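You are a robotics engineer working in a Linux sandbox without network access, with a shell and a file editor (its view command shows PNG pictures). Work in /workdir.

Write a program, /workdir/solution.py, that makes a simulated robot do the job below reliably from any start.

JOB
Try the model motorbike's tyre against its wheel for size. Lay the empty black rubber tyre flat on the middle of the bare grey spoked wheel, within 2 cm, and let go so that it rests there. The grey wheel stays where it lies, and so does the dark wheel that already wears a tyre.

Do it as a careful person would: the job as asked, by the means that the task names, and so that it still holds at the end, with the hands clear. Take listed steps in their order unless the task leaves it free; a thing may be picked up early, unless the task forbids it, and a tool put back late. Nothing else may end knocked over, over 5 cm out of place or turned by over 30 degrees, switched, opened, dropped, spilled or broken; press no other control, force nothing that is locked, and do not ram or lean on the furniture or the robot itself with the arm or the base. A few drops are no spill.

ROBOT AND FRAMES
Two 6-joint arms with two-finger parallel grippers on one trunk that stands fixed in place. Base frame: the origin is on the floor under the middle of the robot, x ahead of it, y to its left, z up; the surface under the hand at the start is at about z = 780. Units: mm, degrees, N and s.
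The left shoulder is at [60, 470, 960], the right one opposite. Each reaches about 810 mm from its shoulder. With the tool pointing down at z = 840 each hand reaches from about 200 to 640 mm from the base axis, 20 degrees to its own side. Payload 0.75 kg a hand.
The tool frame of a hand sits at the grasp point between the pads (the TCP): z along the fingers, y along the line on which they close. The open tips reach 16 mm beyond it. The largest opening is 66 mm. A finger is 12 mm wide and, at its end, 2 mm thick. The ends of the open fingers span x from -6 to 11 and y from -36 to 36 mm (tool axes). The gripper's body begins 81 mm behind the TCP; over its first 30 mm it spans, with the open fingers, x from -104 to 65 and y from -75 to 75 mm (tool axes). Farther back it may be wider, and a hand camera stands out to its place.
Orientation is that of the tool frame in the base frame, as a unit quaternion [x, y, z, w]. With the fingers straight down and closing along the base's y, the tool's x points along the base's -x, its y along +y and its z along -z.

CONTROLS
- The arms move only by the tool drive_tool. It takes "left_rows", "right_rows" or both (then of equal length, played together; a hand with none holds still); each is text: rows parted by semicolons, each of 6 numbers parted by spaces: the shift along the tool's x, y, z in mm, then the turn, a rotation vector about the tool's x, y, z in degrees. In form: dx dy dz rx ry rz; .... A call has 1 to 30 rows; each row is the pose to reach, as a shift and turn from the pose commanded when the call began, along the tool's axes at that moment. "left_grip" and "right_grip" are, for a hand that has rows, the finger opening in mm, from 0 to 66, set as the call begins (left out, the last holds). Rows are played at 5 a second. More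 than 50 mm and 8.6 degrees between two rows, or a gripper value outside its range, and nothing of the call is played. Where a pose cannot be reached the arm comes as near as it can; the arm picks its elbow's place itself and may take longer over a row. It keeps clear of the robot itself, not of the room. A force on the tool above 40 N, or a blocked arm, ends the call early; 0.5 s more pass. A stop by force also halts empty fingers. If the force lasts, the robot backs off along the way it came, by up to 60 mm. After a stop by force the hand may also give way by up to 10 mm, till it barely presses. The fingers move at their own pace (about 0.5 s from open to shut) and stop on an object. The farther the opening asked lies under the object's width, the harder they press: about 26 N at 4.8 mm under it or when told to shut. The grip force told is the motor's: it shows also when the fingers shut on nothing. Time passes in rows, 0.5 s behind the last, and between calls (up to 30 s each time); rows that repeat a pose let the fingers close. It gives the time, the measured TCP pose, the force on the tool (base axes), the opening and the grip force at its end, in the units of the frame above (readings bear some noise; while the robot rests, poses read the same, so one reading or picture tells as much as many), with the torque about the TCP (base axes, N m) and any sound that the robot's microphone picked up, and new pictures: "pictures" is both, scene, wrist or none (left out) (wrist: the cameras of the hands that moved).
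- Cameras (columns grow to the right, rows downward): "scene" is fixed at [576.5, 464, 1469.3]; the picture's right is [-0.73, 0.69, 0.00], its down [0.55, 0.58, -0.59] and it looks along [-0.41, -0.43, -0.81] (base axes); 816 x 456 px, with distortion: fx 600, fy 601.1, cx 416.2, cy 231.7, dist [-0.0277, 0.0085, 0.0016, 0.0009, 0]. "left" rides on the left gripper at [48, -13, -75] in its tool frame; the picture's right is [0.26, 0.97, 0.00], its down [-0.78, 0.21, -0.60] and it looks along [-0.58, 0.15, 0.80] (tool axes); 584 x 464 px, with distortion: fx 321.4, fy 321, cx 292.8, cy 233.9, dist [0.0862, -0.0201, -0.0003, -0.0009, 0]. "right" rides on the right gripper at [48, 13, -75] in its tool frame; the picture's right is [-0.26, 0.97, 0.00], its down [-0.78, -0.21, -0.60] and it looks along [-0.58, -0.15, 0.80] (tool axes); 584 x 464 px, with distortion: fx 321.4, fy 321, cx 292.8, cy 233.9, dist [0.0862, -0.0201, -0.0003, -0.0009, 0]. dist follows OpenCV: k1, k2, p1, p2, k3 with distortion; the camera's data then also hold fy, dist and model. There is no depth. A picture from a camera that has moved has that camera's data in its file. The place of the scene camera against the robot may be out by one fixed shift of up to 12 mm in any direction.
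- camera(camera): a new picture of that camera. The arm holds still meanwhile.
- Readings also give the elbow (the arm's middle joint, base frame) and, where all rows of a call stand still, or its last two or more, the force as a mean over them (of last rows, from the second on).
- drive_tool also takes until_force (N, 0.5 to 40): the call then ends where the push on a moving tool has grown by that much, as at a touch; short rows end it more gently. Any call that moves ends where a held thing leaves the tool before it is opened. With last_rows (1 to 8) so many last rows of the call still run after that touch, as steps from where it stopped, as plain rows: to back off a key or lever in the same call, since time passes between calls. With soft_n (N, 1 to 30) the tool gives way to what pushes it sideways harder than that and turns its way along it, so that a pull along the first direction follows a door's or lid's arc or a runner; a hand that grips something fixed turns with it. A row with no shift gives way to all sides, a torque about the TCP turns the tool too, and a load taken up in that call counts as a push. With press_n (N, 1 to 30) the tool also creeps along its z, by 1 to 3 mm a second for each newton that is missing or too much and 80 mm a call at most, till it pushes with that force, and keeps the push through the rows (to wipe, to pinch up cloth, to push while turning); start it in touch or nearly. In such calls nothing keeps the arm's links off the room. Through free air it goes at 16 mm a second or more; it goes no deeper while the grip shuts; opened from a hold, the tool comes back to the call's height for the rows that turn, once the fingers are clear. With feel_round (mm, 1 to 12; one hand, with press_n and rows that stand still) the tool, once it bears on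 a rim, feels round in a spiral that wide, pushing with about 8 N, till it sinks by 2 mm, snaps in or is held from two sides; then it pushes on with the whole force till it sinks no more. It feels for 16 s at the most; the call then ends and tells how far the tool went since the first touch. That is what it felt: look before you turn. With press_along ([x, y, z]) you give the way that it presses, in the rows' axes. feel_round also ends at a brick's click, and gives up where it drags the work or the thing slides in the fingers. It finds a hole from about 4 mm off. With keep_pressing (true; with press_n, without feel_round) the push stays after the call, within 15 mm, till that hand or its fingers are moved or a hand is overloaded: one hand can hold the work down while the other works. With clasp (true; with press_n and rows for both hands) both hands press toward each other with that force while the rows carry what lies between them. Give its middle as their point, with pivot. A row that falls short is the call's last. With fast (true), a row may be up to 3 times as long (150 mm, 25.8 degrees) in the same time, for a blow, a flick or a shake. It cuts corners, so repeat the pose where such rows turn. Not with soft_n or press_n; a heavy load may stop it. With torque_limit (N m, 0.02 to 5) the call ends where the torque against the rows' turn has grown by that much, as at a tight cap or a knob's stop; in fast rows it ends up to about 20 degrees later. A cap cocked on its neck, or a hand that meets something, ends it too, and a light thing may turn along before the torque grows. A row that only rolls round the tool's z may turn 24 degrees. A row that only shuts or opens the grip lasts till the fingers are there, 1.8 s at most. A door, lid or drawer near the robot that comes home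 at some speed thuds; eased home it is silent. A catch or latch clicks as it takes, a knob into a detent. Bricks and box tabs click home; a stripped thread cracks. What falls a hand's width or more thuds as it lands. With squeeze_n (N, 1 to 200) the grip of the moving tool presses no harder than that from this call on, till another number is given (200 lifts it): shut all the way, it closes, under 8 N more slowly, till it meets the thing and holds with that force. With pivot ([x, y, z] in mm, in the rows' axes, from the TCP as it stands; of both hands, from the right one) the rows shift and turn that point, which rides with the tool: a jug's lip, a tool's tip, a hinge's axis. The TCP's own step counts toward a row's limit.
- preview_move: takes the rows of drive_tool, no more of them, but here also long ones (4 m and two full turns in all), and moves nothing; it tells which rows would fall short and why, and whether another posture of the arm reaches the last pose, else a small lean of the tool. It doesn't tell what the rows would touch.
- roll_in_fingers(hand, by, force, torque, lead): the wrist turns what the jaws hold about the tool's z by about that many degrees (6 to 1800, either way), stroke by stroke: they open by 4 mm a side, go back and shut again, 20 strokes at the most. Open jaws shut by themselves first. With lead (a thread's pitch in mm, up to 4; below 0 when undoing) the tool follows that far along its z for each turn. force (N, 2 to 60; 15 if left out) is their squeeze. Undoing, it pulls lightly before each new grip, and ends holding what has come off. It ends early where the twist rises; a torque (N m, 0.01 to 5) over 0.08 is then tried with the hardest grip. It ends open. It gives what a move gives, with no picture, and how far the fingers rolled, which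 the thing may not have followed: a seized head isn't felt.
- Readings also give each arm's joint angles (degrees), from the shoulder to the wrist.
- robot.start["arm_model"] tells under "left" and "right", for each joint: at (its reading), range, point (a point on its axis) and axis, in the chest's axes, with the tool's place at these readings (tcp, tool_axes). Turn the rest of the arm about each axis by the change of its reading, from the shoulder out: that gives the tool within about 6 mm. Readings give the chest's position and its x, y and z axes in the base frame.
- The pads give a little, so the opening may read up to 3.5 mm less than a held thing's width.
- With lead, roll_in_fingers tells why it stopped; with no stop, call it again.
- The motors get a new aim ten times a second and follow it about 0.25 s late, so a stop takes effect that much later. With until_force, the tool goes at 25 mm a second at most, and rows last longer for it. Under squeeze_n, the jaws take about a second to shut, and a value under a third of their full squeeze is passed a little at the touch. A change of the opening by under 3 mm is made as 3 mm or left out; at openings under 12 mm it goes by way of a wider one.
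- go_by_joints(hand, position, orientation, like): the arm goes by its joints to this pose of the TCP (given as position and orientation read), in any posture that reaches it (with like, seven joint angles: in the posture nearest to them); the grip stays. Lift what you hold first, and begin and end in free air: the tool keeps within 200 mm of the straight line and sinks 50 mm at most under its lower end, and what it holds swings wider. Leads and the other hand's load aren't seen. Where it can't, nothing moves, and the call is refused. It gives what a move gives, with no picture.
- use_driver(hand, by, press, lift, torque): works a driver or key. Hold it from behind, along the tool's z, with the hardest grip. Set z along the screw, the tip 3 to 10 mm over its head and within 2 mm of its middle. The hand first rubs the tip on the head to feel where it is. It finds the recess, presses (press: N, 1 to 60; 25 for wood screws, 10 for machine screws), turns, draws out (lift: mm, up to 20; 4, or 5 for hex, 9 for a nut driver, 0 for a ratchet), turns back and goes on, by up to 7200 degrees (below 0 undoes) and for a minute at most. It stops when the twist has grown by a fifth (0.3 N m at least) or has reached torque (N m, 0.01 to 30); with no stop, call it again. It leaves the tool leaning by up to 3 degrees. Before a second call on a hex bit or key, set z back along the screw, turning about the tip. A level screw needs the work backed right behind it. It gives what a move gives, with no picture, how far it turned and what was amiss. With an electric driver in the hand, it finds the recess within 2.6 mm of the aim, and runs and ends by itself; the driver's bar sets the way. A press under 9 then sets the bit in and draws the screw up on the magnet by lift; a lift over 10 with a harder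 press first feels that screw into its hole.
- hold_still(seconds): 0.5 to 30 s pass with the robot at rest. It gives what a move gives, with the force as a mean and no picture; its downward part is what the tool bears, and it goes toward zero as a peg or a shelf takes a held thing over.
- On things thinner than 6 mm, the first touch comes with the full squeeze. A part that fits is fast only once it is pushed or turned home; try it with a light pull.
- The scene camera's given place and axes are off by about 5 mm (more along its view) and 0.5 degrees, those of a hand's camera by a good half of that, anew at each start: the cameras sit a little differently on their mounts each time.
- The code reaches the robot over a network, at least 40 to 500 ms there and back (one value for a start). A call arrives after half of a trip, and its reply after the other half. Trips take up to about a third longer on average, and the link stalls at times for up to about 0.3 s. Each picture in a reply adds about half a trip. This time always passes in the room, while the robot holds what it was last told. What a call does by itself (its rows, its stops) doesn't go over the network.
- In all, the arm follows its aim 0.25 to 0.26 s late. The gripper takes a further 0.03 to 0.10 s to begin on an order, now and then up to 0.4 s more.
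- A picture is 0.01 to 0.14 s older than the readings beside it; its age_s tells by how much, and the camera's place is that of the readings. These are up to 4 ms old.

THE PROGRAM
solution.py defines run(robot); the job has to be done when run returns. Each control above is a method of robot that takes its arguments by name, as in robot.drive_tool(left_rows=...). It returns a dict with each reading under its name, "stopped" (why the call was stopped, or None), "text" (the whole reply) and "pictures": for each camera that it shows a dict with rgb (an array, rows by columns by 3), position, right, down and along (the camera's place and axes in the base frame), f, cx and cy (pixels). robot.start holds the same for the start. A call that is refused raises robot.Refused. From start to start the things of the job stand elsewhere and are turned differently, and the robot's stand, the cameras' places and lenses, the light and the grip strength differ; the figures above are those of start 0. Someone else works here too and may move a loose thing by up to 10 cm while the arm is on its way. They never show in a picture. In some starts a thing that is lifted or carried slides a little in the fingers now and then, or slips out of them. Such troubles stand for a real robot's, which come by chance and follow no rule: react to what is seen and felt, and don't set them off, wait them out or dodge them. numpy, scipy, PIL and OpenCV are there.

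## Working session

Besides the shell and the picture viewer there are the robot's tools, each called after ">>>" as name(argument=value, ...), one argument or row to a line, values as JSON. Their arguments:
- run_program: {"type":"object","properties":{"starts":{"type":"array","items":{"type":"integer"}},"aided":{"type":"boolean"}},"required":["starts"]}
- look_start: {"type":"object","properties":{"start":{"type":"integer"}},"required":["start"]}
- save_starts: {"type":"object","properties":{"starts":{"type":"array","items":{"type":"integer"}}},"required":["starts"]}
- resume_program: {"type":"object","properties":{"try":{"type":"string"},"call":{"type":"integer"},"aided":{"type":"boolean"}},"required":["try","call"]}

Start 0 reads:
clock: 0.0
left_position: [302.1, 357.7, 1024.5]
left_orientation: [0.001, 1.0, 0.003, -0.005]
left_contact_force: [-0.2, -0.8, 0.0]
left_moment: [-0.06, -0.02, 0.03]
left_finger_gap: 66.0
left_gripper_force: 0.1
left_joint angles: [24.9, -16.5, 0.0, 114.3, 0.0, 82.9, 24.7]
left_elbow: [34.0, 481.9, 1264.8]
right_position: [289.4, -11.3, 999.0]
right_orientation: [0.0, 1.0, -0.007, -0.003]
right_contact_force: [-0.1, -0.2, 0.9]
right_moment: [-0.04, 0.02, 0.01]
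right_finger_gap: 66.0
right_gripper_force: 0.0
right_joint angles: [63.4, 34.0, 0.0, 51.6, 0.0, 95.4, 63.4]
right_elbow: [156.9, -276.0, 1174.9]
chest position: [-0.1, 0.0, 960.0]
chest axes: [[1.0, -0.0002, 0.0], [0.0002, 1.0, 0.0], [0.0, 0.0, 1.0]]
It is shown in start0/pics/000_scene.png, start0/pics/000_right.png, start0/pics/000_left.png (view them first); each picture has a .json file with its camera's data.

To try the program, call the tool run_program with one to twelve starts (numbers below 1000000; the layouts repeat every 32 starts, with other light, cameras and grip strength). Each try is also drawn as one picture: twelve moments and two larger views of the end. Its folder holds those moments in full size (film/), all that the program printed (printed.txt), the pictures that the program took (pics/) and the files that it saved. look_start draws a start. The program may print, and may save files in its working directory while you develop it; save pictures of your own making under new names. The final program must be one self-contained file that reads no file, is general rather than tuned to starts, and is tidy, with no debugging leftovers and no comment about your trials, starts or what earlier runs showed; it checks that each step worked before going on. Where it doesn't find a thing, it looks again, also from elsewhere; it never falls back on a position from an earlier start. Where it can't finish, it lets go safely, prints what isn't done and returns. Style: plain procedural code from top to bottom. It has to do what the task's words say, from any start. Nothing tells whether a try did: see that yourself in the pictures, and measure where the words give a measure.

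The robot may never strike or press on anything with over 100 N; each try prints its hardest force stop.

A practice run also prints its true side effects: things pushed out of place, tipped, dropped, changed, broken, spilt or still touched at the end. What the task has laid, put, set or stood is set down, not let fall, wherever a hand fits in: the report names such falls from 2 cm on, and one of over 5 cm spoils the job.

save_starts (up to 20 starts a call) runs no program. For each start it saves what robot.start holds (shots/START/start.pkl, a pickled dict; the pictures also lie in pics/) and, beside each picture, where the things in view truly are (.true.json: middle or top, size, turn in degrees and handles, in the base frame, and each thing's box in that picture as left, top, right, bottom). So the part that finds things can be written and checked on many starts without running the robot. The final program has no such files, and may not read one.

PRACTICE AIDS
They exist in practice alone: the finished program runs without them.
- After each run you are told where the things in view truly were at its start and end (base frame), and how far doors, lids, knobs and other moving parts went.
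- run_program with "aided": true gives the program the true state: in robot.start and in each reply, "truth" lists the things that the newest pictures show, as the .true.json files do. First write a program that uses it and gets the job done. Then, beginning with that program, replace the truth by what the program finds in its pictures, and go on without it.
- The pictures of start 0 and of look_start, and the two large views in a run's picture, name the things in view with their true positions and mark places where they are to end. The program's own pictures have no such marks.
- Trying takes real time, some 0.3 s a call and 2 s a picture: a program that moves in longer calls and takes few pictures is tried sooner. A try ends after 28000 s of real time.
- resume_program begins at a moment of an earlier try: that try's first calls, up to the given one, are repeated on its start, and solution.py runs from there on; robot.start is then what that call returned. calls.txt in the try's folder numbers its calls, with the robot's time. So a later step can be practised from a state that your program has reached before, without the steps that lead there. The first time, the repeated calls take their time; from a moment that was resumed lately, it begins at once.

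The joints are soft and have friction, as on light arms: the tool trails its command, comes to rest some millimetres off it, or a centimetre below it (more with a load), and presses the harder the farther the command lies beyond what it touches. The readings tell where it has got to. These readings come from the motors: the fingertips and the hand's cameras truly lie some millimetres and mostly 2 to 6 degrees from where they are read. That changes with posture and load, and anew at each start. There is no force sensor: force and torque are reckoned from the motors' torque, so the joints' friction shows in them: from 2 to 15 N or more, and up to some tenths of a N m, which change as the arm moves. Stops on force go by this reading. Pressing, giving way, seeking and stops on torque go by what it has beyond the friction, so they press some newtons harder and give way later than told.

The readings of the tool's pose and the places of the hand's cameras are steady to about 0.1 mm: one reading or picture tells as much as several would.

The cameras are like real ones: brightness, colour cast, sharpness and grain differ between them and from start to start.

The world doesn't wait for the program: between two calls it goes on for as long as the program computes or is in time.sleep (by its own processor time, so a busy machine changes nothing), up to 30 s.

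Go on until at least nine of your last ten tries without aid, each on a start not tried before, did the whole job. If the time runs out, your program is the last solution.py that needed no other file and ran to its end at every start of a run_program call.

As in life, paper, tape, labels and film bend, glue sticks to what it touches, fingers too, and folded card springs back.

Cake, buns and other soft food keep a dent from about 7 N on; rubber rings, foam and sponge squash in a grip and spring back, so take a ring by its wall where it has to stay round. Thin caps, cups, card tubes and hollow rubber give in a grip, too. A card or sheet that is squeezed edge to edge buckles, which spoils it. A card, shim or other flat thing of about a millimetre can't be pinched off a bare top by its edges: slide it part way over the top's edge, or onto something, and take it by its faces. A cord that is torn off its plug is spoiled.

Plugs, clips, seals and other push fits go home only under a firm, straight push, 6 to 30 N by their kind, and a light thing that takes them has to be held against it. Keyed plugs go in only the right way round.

```bash
cd /workdir; ls -laR . | head -50; cat start0/pics/*.json; nproc; python3 -V; pip list 2>/dev/null
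```

```text
.:
total 16
drwxr-xr-x  4 agent agent 4096 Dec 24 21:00 .
drwxr-xr-x 22 root  root  4096 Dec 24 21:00 ..
drwxr-xr-x  2 agent agent 4096 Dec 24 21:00 pics
drwxr-xr-x  3 agent agent 4096 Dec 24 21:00 start0

./pics:
total 8
drwxr-xr-x 2 agent agent 4096 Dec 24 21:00 .
drwxr-xr-x 4 agent agent 4096 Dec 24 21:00 ..

./start0:
total 12
drwxr-xr-x 3 agent agent 4096 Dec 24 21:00 .
drwxr-xr-x 4 agent agent 4096 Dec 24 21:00 ..
drwxr-xr-x 2 agent agent 4096 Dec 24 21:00 pics

./start0/pics:
total 1288
drwxr-xr-x 2 agent agent   4096 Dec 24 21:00 .
drwxr-xr-x 3 agent agent   4096 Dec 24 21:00 ..
-rw-r--r-- 1 agent agent    275 Jan  1  1970 000_left.json
-rw-r--r-- 1 agent agent 364998 Jan  1  1970 000_left.png
-rw-r--r-- 1 agent agent    275 Jan  1  1970 000_right.json
-rw-r--r-- 1 agent agent 310753 Jan  1  1970 000_right.png
-rw-r--r-- 1 agent agent    273 Jan  1  1970 000_scene.json
-rw-r--r-- 1 agent agent 617295 Jan  1  1970 000_scene.png
{"position": [253.9, 345.6, 1099.6], "right": [-0.255, 0.9669, 0.0063], "down": [0.7808, 0.2021, 0.5912], "along": [0.5704, 0.1556, -0.8065], "f": 321.4, "cx": 292.8, "cy": 233.9, "fy": 321.0, "dist": [0.0862, -0.0201, -0.0003, -0.0009, 0], "model": "radial", "age_s": 0.024}{"position": [241.6, 3.6, 1073.3], "right": [0.2548, 0.9668, -0.0154], "down": [0.7794, -0.196, 0.5951], "along": [0.5723, -0.1637, -0.8035], "f": 321.4, "cx": 292.8, "cy": 233.9, "fy": 321.0, "dist": [0.0862, -0.0201, -0.0003, -0.0009, 0], "model": "radial", "age_s": 0.031}{"position": [576.5, 464.0, 1469.3], "right": [-0.7262, 0.6875, 0.0], "down": [0.5538, 0.585, -0.5925], "along": [-0.4073, -0.4303, -0.8056], "f": 600.0, "cx": 416.2, "cy": 231.7, "fy": 601.1, "dist": [-0.0277, 0.0085, 0.0016, 0.0009, 0], "model": "radial", "age_s": 0.047}2
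Python 3.13.15
```

View /workdir/start0/pics/000_scene.png

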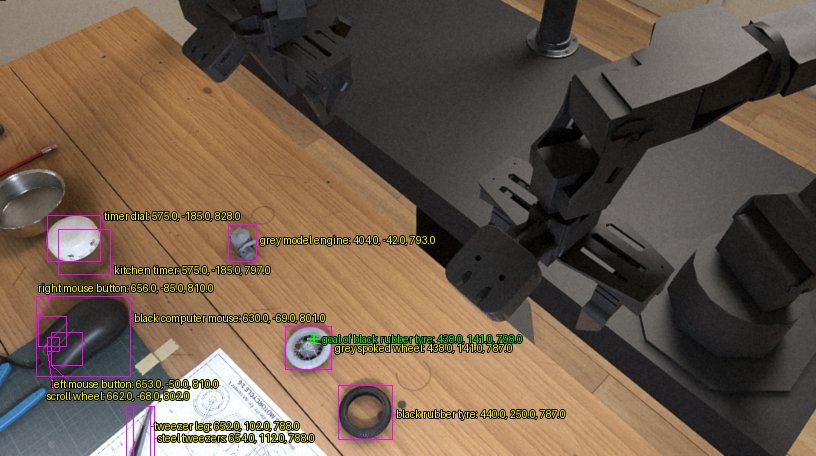

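View /workdir/start0/pics/000_right.png

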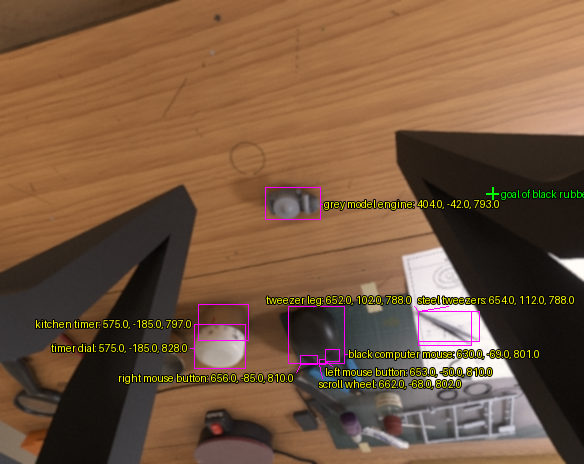

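View /workdir/start0/pics/000_left.png

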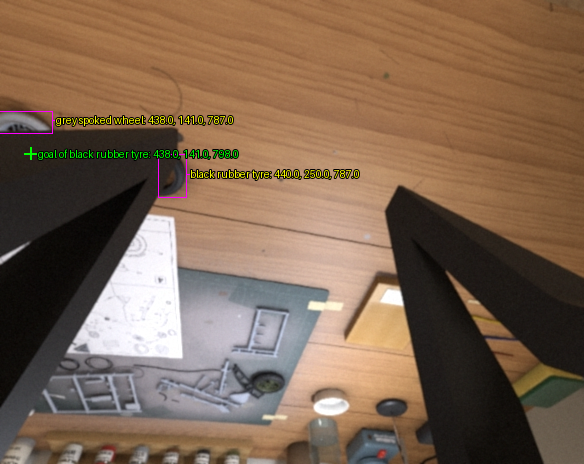

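>>> save_starts(
  starts=[0,1,2,3,4,5,6,7,8,9,10,11,12,13,14,15,16,17,18,19],
)

```text
shots/0: start.pkl, pics/000_scene.true.json, pics/000_right.true.json, pics/000_left.true.json
shots/1: start.pkl, pics/000_scene.true.json, pics/000_right.true.json, pics/000_left.true.json
shots/2: start.pkl, pics/000_scene.true.json, pics/000_right.true.json, pics/000_left.true.json
shots/3: start.pkl, pics/000_scene.true.json, pics/000_right.true.json, pics/000_left.true.json
shots/4: start.pkl, pics/000_scene.true.json, pics/000_right.true.json, pics/000_left.true.json
shots/5: start.pkl, pics/000_scene.true.json, pics/000_right.true.json, pics/000_left.true.json
shots/6: start.pkl, pics/000_scene.true.json, pics/000_right.true.json, pics/000_left.true.json
shots/7: start.pkl, pics/000_scene.true.json, pics/000_right.true.json, pics/000_left.true.json
shots/8: start.pkl, pics/000_scene.true.json, pics/000_right.true.json, pics/000_left.true.json
shots/9: start.pkl, pics/000_scene.true.json, pics/000_right.true.json, pics/000_left.true.json
shots/10: start.pkl, pics/000_scene.true.json, pics/000_right.true.json, pics/000_left.true.json
shots/11: start.pkl, pics/000_scene.true.json, pics/000_right.true.json, pics/000_left.true.json
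shots/12: start.pkl, pics/000_scene.true.json, pics/000_right.true.json, pics/000_left.true.json
shots/13: start.pkl, pics/000_scene.true.json, pics/000_right.true.json, pics/000_left.true.json
shots/14: start.pkl, pics/000_scene.true.json, pics/000_right.true.json, pics/000_left.true.json
shots/15: start.pkl, pics/000_scene.true.json, pics/000_right.true.json, pics/000_left.true.json
shots/16: start.pkl, pics/000_scene.true.json, pics/000_right.true.json, pics/000_left.true.json
shots/17: start.pkl, pics/000_scene.true.json, pics/000_right.true.json, pics/000_left.true.json
shots/18: start.pkl, pics/000_scene.true.json, pics/000_right.true.json, pics/000_left.true.json
shots/19: start.pkl, pics/000_scene.true.json, pics/000_right.true.json, pics/000_left.true.json
```

```bash
cd /workdir; ls -R shots | head -40; python3 -c "
import numpy, scipy, cv2, PIL; print(numpy.__version__, scipy.__version__, cv2.__version__, PIL.__version__)"; free -g
```

```text
shots:
0
1
10
11
12
13
14
15
16
17
18
19
2
3
4
5
6
7
8
9

shots/0:
pics
start.pkl

shots/0/pics:
000_left.json
000_left.png
000_left.true.json
000_right.json
000_right.png
000_right.true.json
000_scene.json
000_scene.png
000_scene.true.json

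shots/1:
pics
start.pkl
2.3.5 1.16.1 4.12.0 12.3.0
               total        used        free      shared  buff/cache   available
Mem:               3           0           3           0           0           3
Swap:              0           0           0
```

```bash
cd /workdir; cat shots/0/pics/000_scene.true.json; echo; cat shots/0/pics/000_left.true.json; echo; python3 -c "
import pickle
d=pickle.load(open('shots/0/start.pkl','rb'))
for k,v in d.items():
    if k=='pictures':
        for c,p in v.items(): print(c,{a:(b if a!='rgb' else b.shape) for a,b in p.items()})
    else: print(k,':',v)
"
python3 - <<'E'
import cv2, numpy as np
for g in range(5):
    ims=[]
    for s in range(4*g,4*g+4):
        im=cv2.imread(f'/workdir/shots/{s}/pics/000_scene.png'); cv2.putText(im,str(s),(10,30),0,1,(0,255,255),2); ims.append(im)
    cv2.imwrite(f'/workdir/pics/sheet{g}.png',np.vstack([np.hstack(ims[:2]),np.hstack(ims[2:])]))
E
```

```text
{"time_s": 0.0, "things": [{"name": "black rubber tyre", "centre": [440.0, 250.0, 787.0], "corners": [[467.0, 234.0, 787.0], [456.0, 277.0, 787.0], [413.0, 265.0, 787.0], [425.0, 223.0, 787.0]], "top_z": 793.0, "box": [338, 385, 392, 439]}, {"name": "grey spoked wheel", "centre": [438.0, 141.0, 787.0], "size": [56.0, 56.0, 15.0], "yaw": -16.0, "tilt": 0, "foot_top_z": [780.0, 795.0], "box": [285, 326, 331, 369]}, {"name": "grey model engine", "centre": [404.0, -42.0, 793.0], "size": [54.0, 40.0, 26.0], "yaw": -90.0, "tilt": 0, "foot_top_z": [780.0, 806.0], "box": [228, 224, 256, 261]}, {"name": "timer dial", "centre": [575.0, -185.0, 828.0], "moves": "turns", "axis": [0.0, 0.0, -1.0], "pivot": [575.0, -185.0, 819.0], "now": 0.0, "shut_open": [0.0, 355.0], "box": [47, 215, 100, 261]}, {"name": "kitchen timer", "centre": [575.0, -185.0, 797.0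], "size": [62.0, 62.0, 34.0], "yaw": -90.0, "tilt": 0, "foot_top_z": [780.0, 814.0], "box": [58, 229, 110, 274]}, {"name": "black computer mouse", "centre": [630.0, -69.0, 801.0], "size": [66.0, 112.0, 36.0], "yaw": -87.0, "tilt": 0, "foot_top_z": [783.0, 819.0], "box": [36, 296, 130, 376]}, {"name": "left mouse button", "centre": [653.0, -50.0, 810.0], "moves": "turns", "axis": [-0.05, 1.0, 0.0], "pivot": [636.0, -69.0, 816.0], "now": -0.0, "shut_open": [0.0, 2.0], "box": [51, 332, 82, 365]}, {"name": "right mouse button", "centre": [656.0, -85.0, 810.0], "moves": "turns", "axis": [-0.05, 1.0, 0.0], "pivot": [636.0, -69.0, 816.0], "now": -0.0, "shut_open": [0.0, 2.0], "box": [38, 316, 66, 346]}, {"name": "scroll wheel", "centre": [662.0, -68.0, 802.0], "moves": "turns", "axis": [0.05, -1.0, 0.0], "pivot": [662.0, -68.0, 802.0], "now": 0.0, "shut_open": [0.0, 360.0], "box": [47, 337, 59, 351]}, {"name": "steel tweezers", "centre": [654.0, 112.0, 788.0], "size": [105.0, 7.0, 9.0], "yaw": 43.0, "tilt": 1, "foot_top_z": [782.0, 793.0], "box": [133, 406, 154, 466]}, {"name": "tweezer leg", "centre": [652.0, 102.0, 788.0], "moves": "turns", "axis": [-0.01, -0.01, 1.0], "pivot": [628.0, 83.0, 787.0], "now": -0.0, "shut_open": [0.0, 6.0], "box": [126, 406, 150, 466]}]}
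{"time_s": 0.0, "things": [{"name": "black rubber tyre", "centre": [440.0, 250.0, 787.0], "corners": [[467.0, 234.0, 787.0], [456.0, 277.0, 787.0], [413.0, 265.0, 787.0], [425.0, 223.0, 787.0]], "top_z": 793.0, "box": [158, 154, 186, 197]}, {"name": "grey spoked wheel", "centre": [438.0, 141.0, 787.0], "size": [56.0, 56.0, 15.0], "yaw": -16.0, "tilt": 0, "foot_top_z": [780.0, 795.0], "box": [-10, 111, 52, 133]}, {"name": "grey model engine", "centre": [404.0, -42.0, 793.0], "size": [54.0, 40.0, 26.0], "yaw": -90.0, "tilt": 0, "foot_top_z": [780.0, 806.0]}, {"name": "timer dial", "centre": [575.0, -185.0, 828.0], "moves": "turns", "axis": [0.0, 0.0, -1.0], "pivot": [575.0, -185.0, 819.0], "now": 0.0, "shut_open": [0.0, 355.0]}, {"name": "kitchen timer", "centre": [575.0, -185.0, 797.0], "size": [62.0, 62.0, 34.0], "yaw": -90.0, "tilt": 0, "foot_top_z": [780.0, 814.0]}, {"name": "black computer mouse", "centre": [630.0, -69.0, 801.0], "size": [66.0, 112.0, 36.0], "yaw": -87.0, "tilt": 0, "foot_top_z": [783.0, 819.0]}, {"name": "left mouse button", "centre": [653.0, -50.0, 810.0], "moves": "turns", "axis": [-0.05, 1.0, 0.0], "pivot": [636.0, -69.0, 816.0], "now": -0.0, "shut_open": [0.0, 2.0]}, {"name": "right mouse button", "centre": [656.0, -85.0, 810.0], "moves": "turns", "axis": [-0.05, 1.0, 0.0], "pivot": [636.0, -69.0, 816.0], "now": -0.0, "shut_open": [0.0, 2.0]}, {"name": "scroll wheel", "centre": [662.0, -68.0, 802.0], "moves": "turns", "axis": [0.05, -1.0, 0.0], "pivot": [662.0, -68.0, 802.0], "now": 0.0, "shut_open": [0.0, 360.0]}, {"name": "steel tweezers", "centre": [654.0, 112.0, 788.0], "size": [105.0, 7.0, 9.0], "yaw": 43.0, "tilt": 1, "foot_top_z": [782.0, 793.0]}, {"name": "tweezer leg", "centre": [652.0, 102.0, 788.0], "moves": "turns", "axis": [-0.01, -0.01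, 1.0], "pivot": [628.0, 83.0, 787.0], "now": -0.0, "shut_open": [0.0, 6.0]}]}
stopped : None
text : clock: 0.0
left_position: [302.1, 357.7, 1024.5]
left_orientation: [0.001, 1.0, 0.003, -0.005]
left_contact_force: [-0.2, -0.8, 0.0]
left_moment: [-0.06, -0.02, 0.03]
left_finger_gap: 66.0
left_gripper_force: 0.1
left_joint angles: [24.9, -16.5, 0.0, 114.3, 0.0, 82.9, 24.7]
left_elbow: [34.0, 481.9, 1264.8]
right_position: [289.4, -11.3, 999.0]
right_orientation: [0.0, 1.0, -0.007, -0.003]
right_contact_force: [-0.1, -0.2, 0.9]
right_moment: [-0.04, 0.02, 0.01]
right_finger_gap: 66.0
right_gripper_force: 0.0
right_joint angles: [63.4, 34.0, 0.0, 51.6, 0.0, 95.4, 63.4]
right_elbow: [156.9, -276.0, 1174.9]
chest position: [-0.1, 0.0, 960.0]
chest axes: [[1.0, -0.0002, 0.0], [0.0002, 1.0, 0.0], [0.0, 0.0, 1.0]]
clock : 0.0
left_position : [302.1, 357.7, 1024.5]
left_orientation : [0.001, 1.0, 0.003, -0.005]
left_contact_force : [-0.2, -0.8, 0.0]
left_moment : [-0.06, -0.02, 0.03]
left_finger_gap : 66.0
left_gripper_force : 0.1
left_joint angles : [24.9, -16.5, 0.0, 114.3, 0.0, 82.9, 24.7]
left_elbow : [34.0, 481.9, 1264.8]
right_position : [289.4, -11.3, 999.0]
right_orientation : [0.0, 1.0, -0.007, -0.003]
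right_contact_force : [-0.1, -0.2, 0.9]
right_moment : [-0.04, 0.02, 0.01]
right_finger_gap : 66.0
right_gripper_force : 0.0
right_joint angles : [63.4, 34.0, 0.0, 51.6, 0.0, 95.4, 63.4]
right_elbow : [156.9, -276.0, 1174.9]
chest position : [-0.1, 0.0, 960.0]
chest axes : [[1.0, -0.0002, 0.0], [0.0002, 1.0, 0.0], [0.0, 0.0, 1.0]]
scene {'position': array([ 576.5,  464. , 1469.3]), 'right': array([-0.7262,  0.6875,  0.    ]), 'down': array([ 0.5538,  0.585 , -0.5925]), 'along': array([-0.4073, -0.4303, -0.8056]), 'f': 600.0, 'cx': 416.2, 'cy': 231.7, 'fy': 601.1, 'dist': array([-0.0277,  0.0085,  0.0016,  0.0009,  0.    ]), 'model': 'radial', 'age_s': 0.047, 'rgb': (456, 816, 3)}
right {'position': array([ 241.6,    3.6, 1073.3]), 'right': array([ 0.2548,  0.9668, -0.0154]), 'down': array([ 0.7794, -0.196 ,  0.5951]), 'along': array([ 0.5723, -0.1637, -0.8035]), 'f': 321.4, 'cx': 292.8, 'cy': 233.9, 'fy': 321.0, 'dist': array([ 0.0862, -0.0201, -0.0003, -0.0009,  0.    ]), 'model': 'radial', 'age_s': 0.031, 'rgb': (464, 584, 3)}
left {'position': array([ 253.9,  345.6, 1099.6]), 'right': array([-0.255 ,  0.9669,  0.0063]), 'down': array([0.7808, 0.2021, 0.5912]), 'along': array([ 0.5704,  0.1556, -0.8065]), 'f': 321.4, 'cx': 292.8, 'cy': 233.9, 'fy': 321.0, 'dist': array([ 0.0862, -0.0201, -0.0003, -0.0009,  0.    ]), 'model': 'radial', 'age_s': 0.024, 'rgb': (464, 584, 3)}
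arm_model : {'left': {'at': [24.87, -16.53, 0.0, 114.28, -0.03, 82.88, 24.72], 'range': [[-175.0, 175.0], [-104.0, 70.0], [0.0, 0.0], [2.0, 178.0], [-175.0, 175.0], [-105.0, 126.0], [-175.0, 175.0]], 'point': [[60.0, 470.0, -48.1], [60.0, 470.0, 0.0], [60.0, 470.0, 0.0], [34.4, 481.9, 304.5], [214.2, 398.5, 277.6], [304.1, 356.9, 264.1], [303.0, 357.4, 159.4]], 'axis': [[0.0, 0.0, -1.0], [0.4206, 0.9072, 0.0], [0.0, 0.0, 0.0], [0.4206, 0.9072, 0.0], [-0.899, 0.4168, 0.1349], [0.4207, 0.9072, 0.0005], [0.0098, -0.0051, 0.9999]], 'slides': [False, False, False, False, False, False, False], 'tcp': [302.2, 357.9, 64.4], 'tool_axes': [[-1.0, 0.0019, 0.0091], [0.0019, 1.0, 0.005], [-0.009, 0.0051, -0.9999]]}, 'right': {'at': [63.44, 33.99, 0.0, 51.56, 0.02, 95.37, 63.39], 'range': [[-175.0, 175.0], [-104.0, 70.0], [0.0, 0.0], [2.0, 178.0], [-175.0, 175.0], [-105.0, 126.0], [-175.0, 175.0]], 'point': [[60.0, -470.0, -48.0], [60.0, -470.0, 0.0], [60.0, -470.0, 0.0], [157.1, -275.8, 215.5], [246.2, -97.5, 231.0], [290.8, -8.3, 238.8], [290.0, -9.8, 134.0]], 'axis': [[0.0, 0.0, 1.0], [-0.8945, 0.4472, 0.0], [0.0, 0.0, 0.0], [-0.8945, 0.4472, 0.0], [0.4458, 0.8918, 0.0777], [-0.8945, 0.4471, 0.0003], [-0.0074, -0.0141, -0.9999]], 'slides': [False, False, False, False, False, False, False], 'tcp': [289.4, -11.1, 39.1], 'tool_axes': [[-1.0, -0.0001, 0.0066], [-0.0002, 0.9999, -0.014], [-0.0066, -0.0141, -0.9999]]}}
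```

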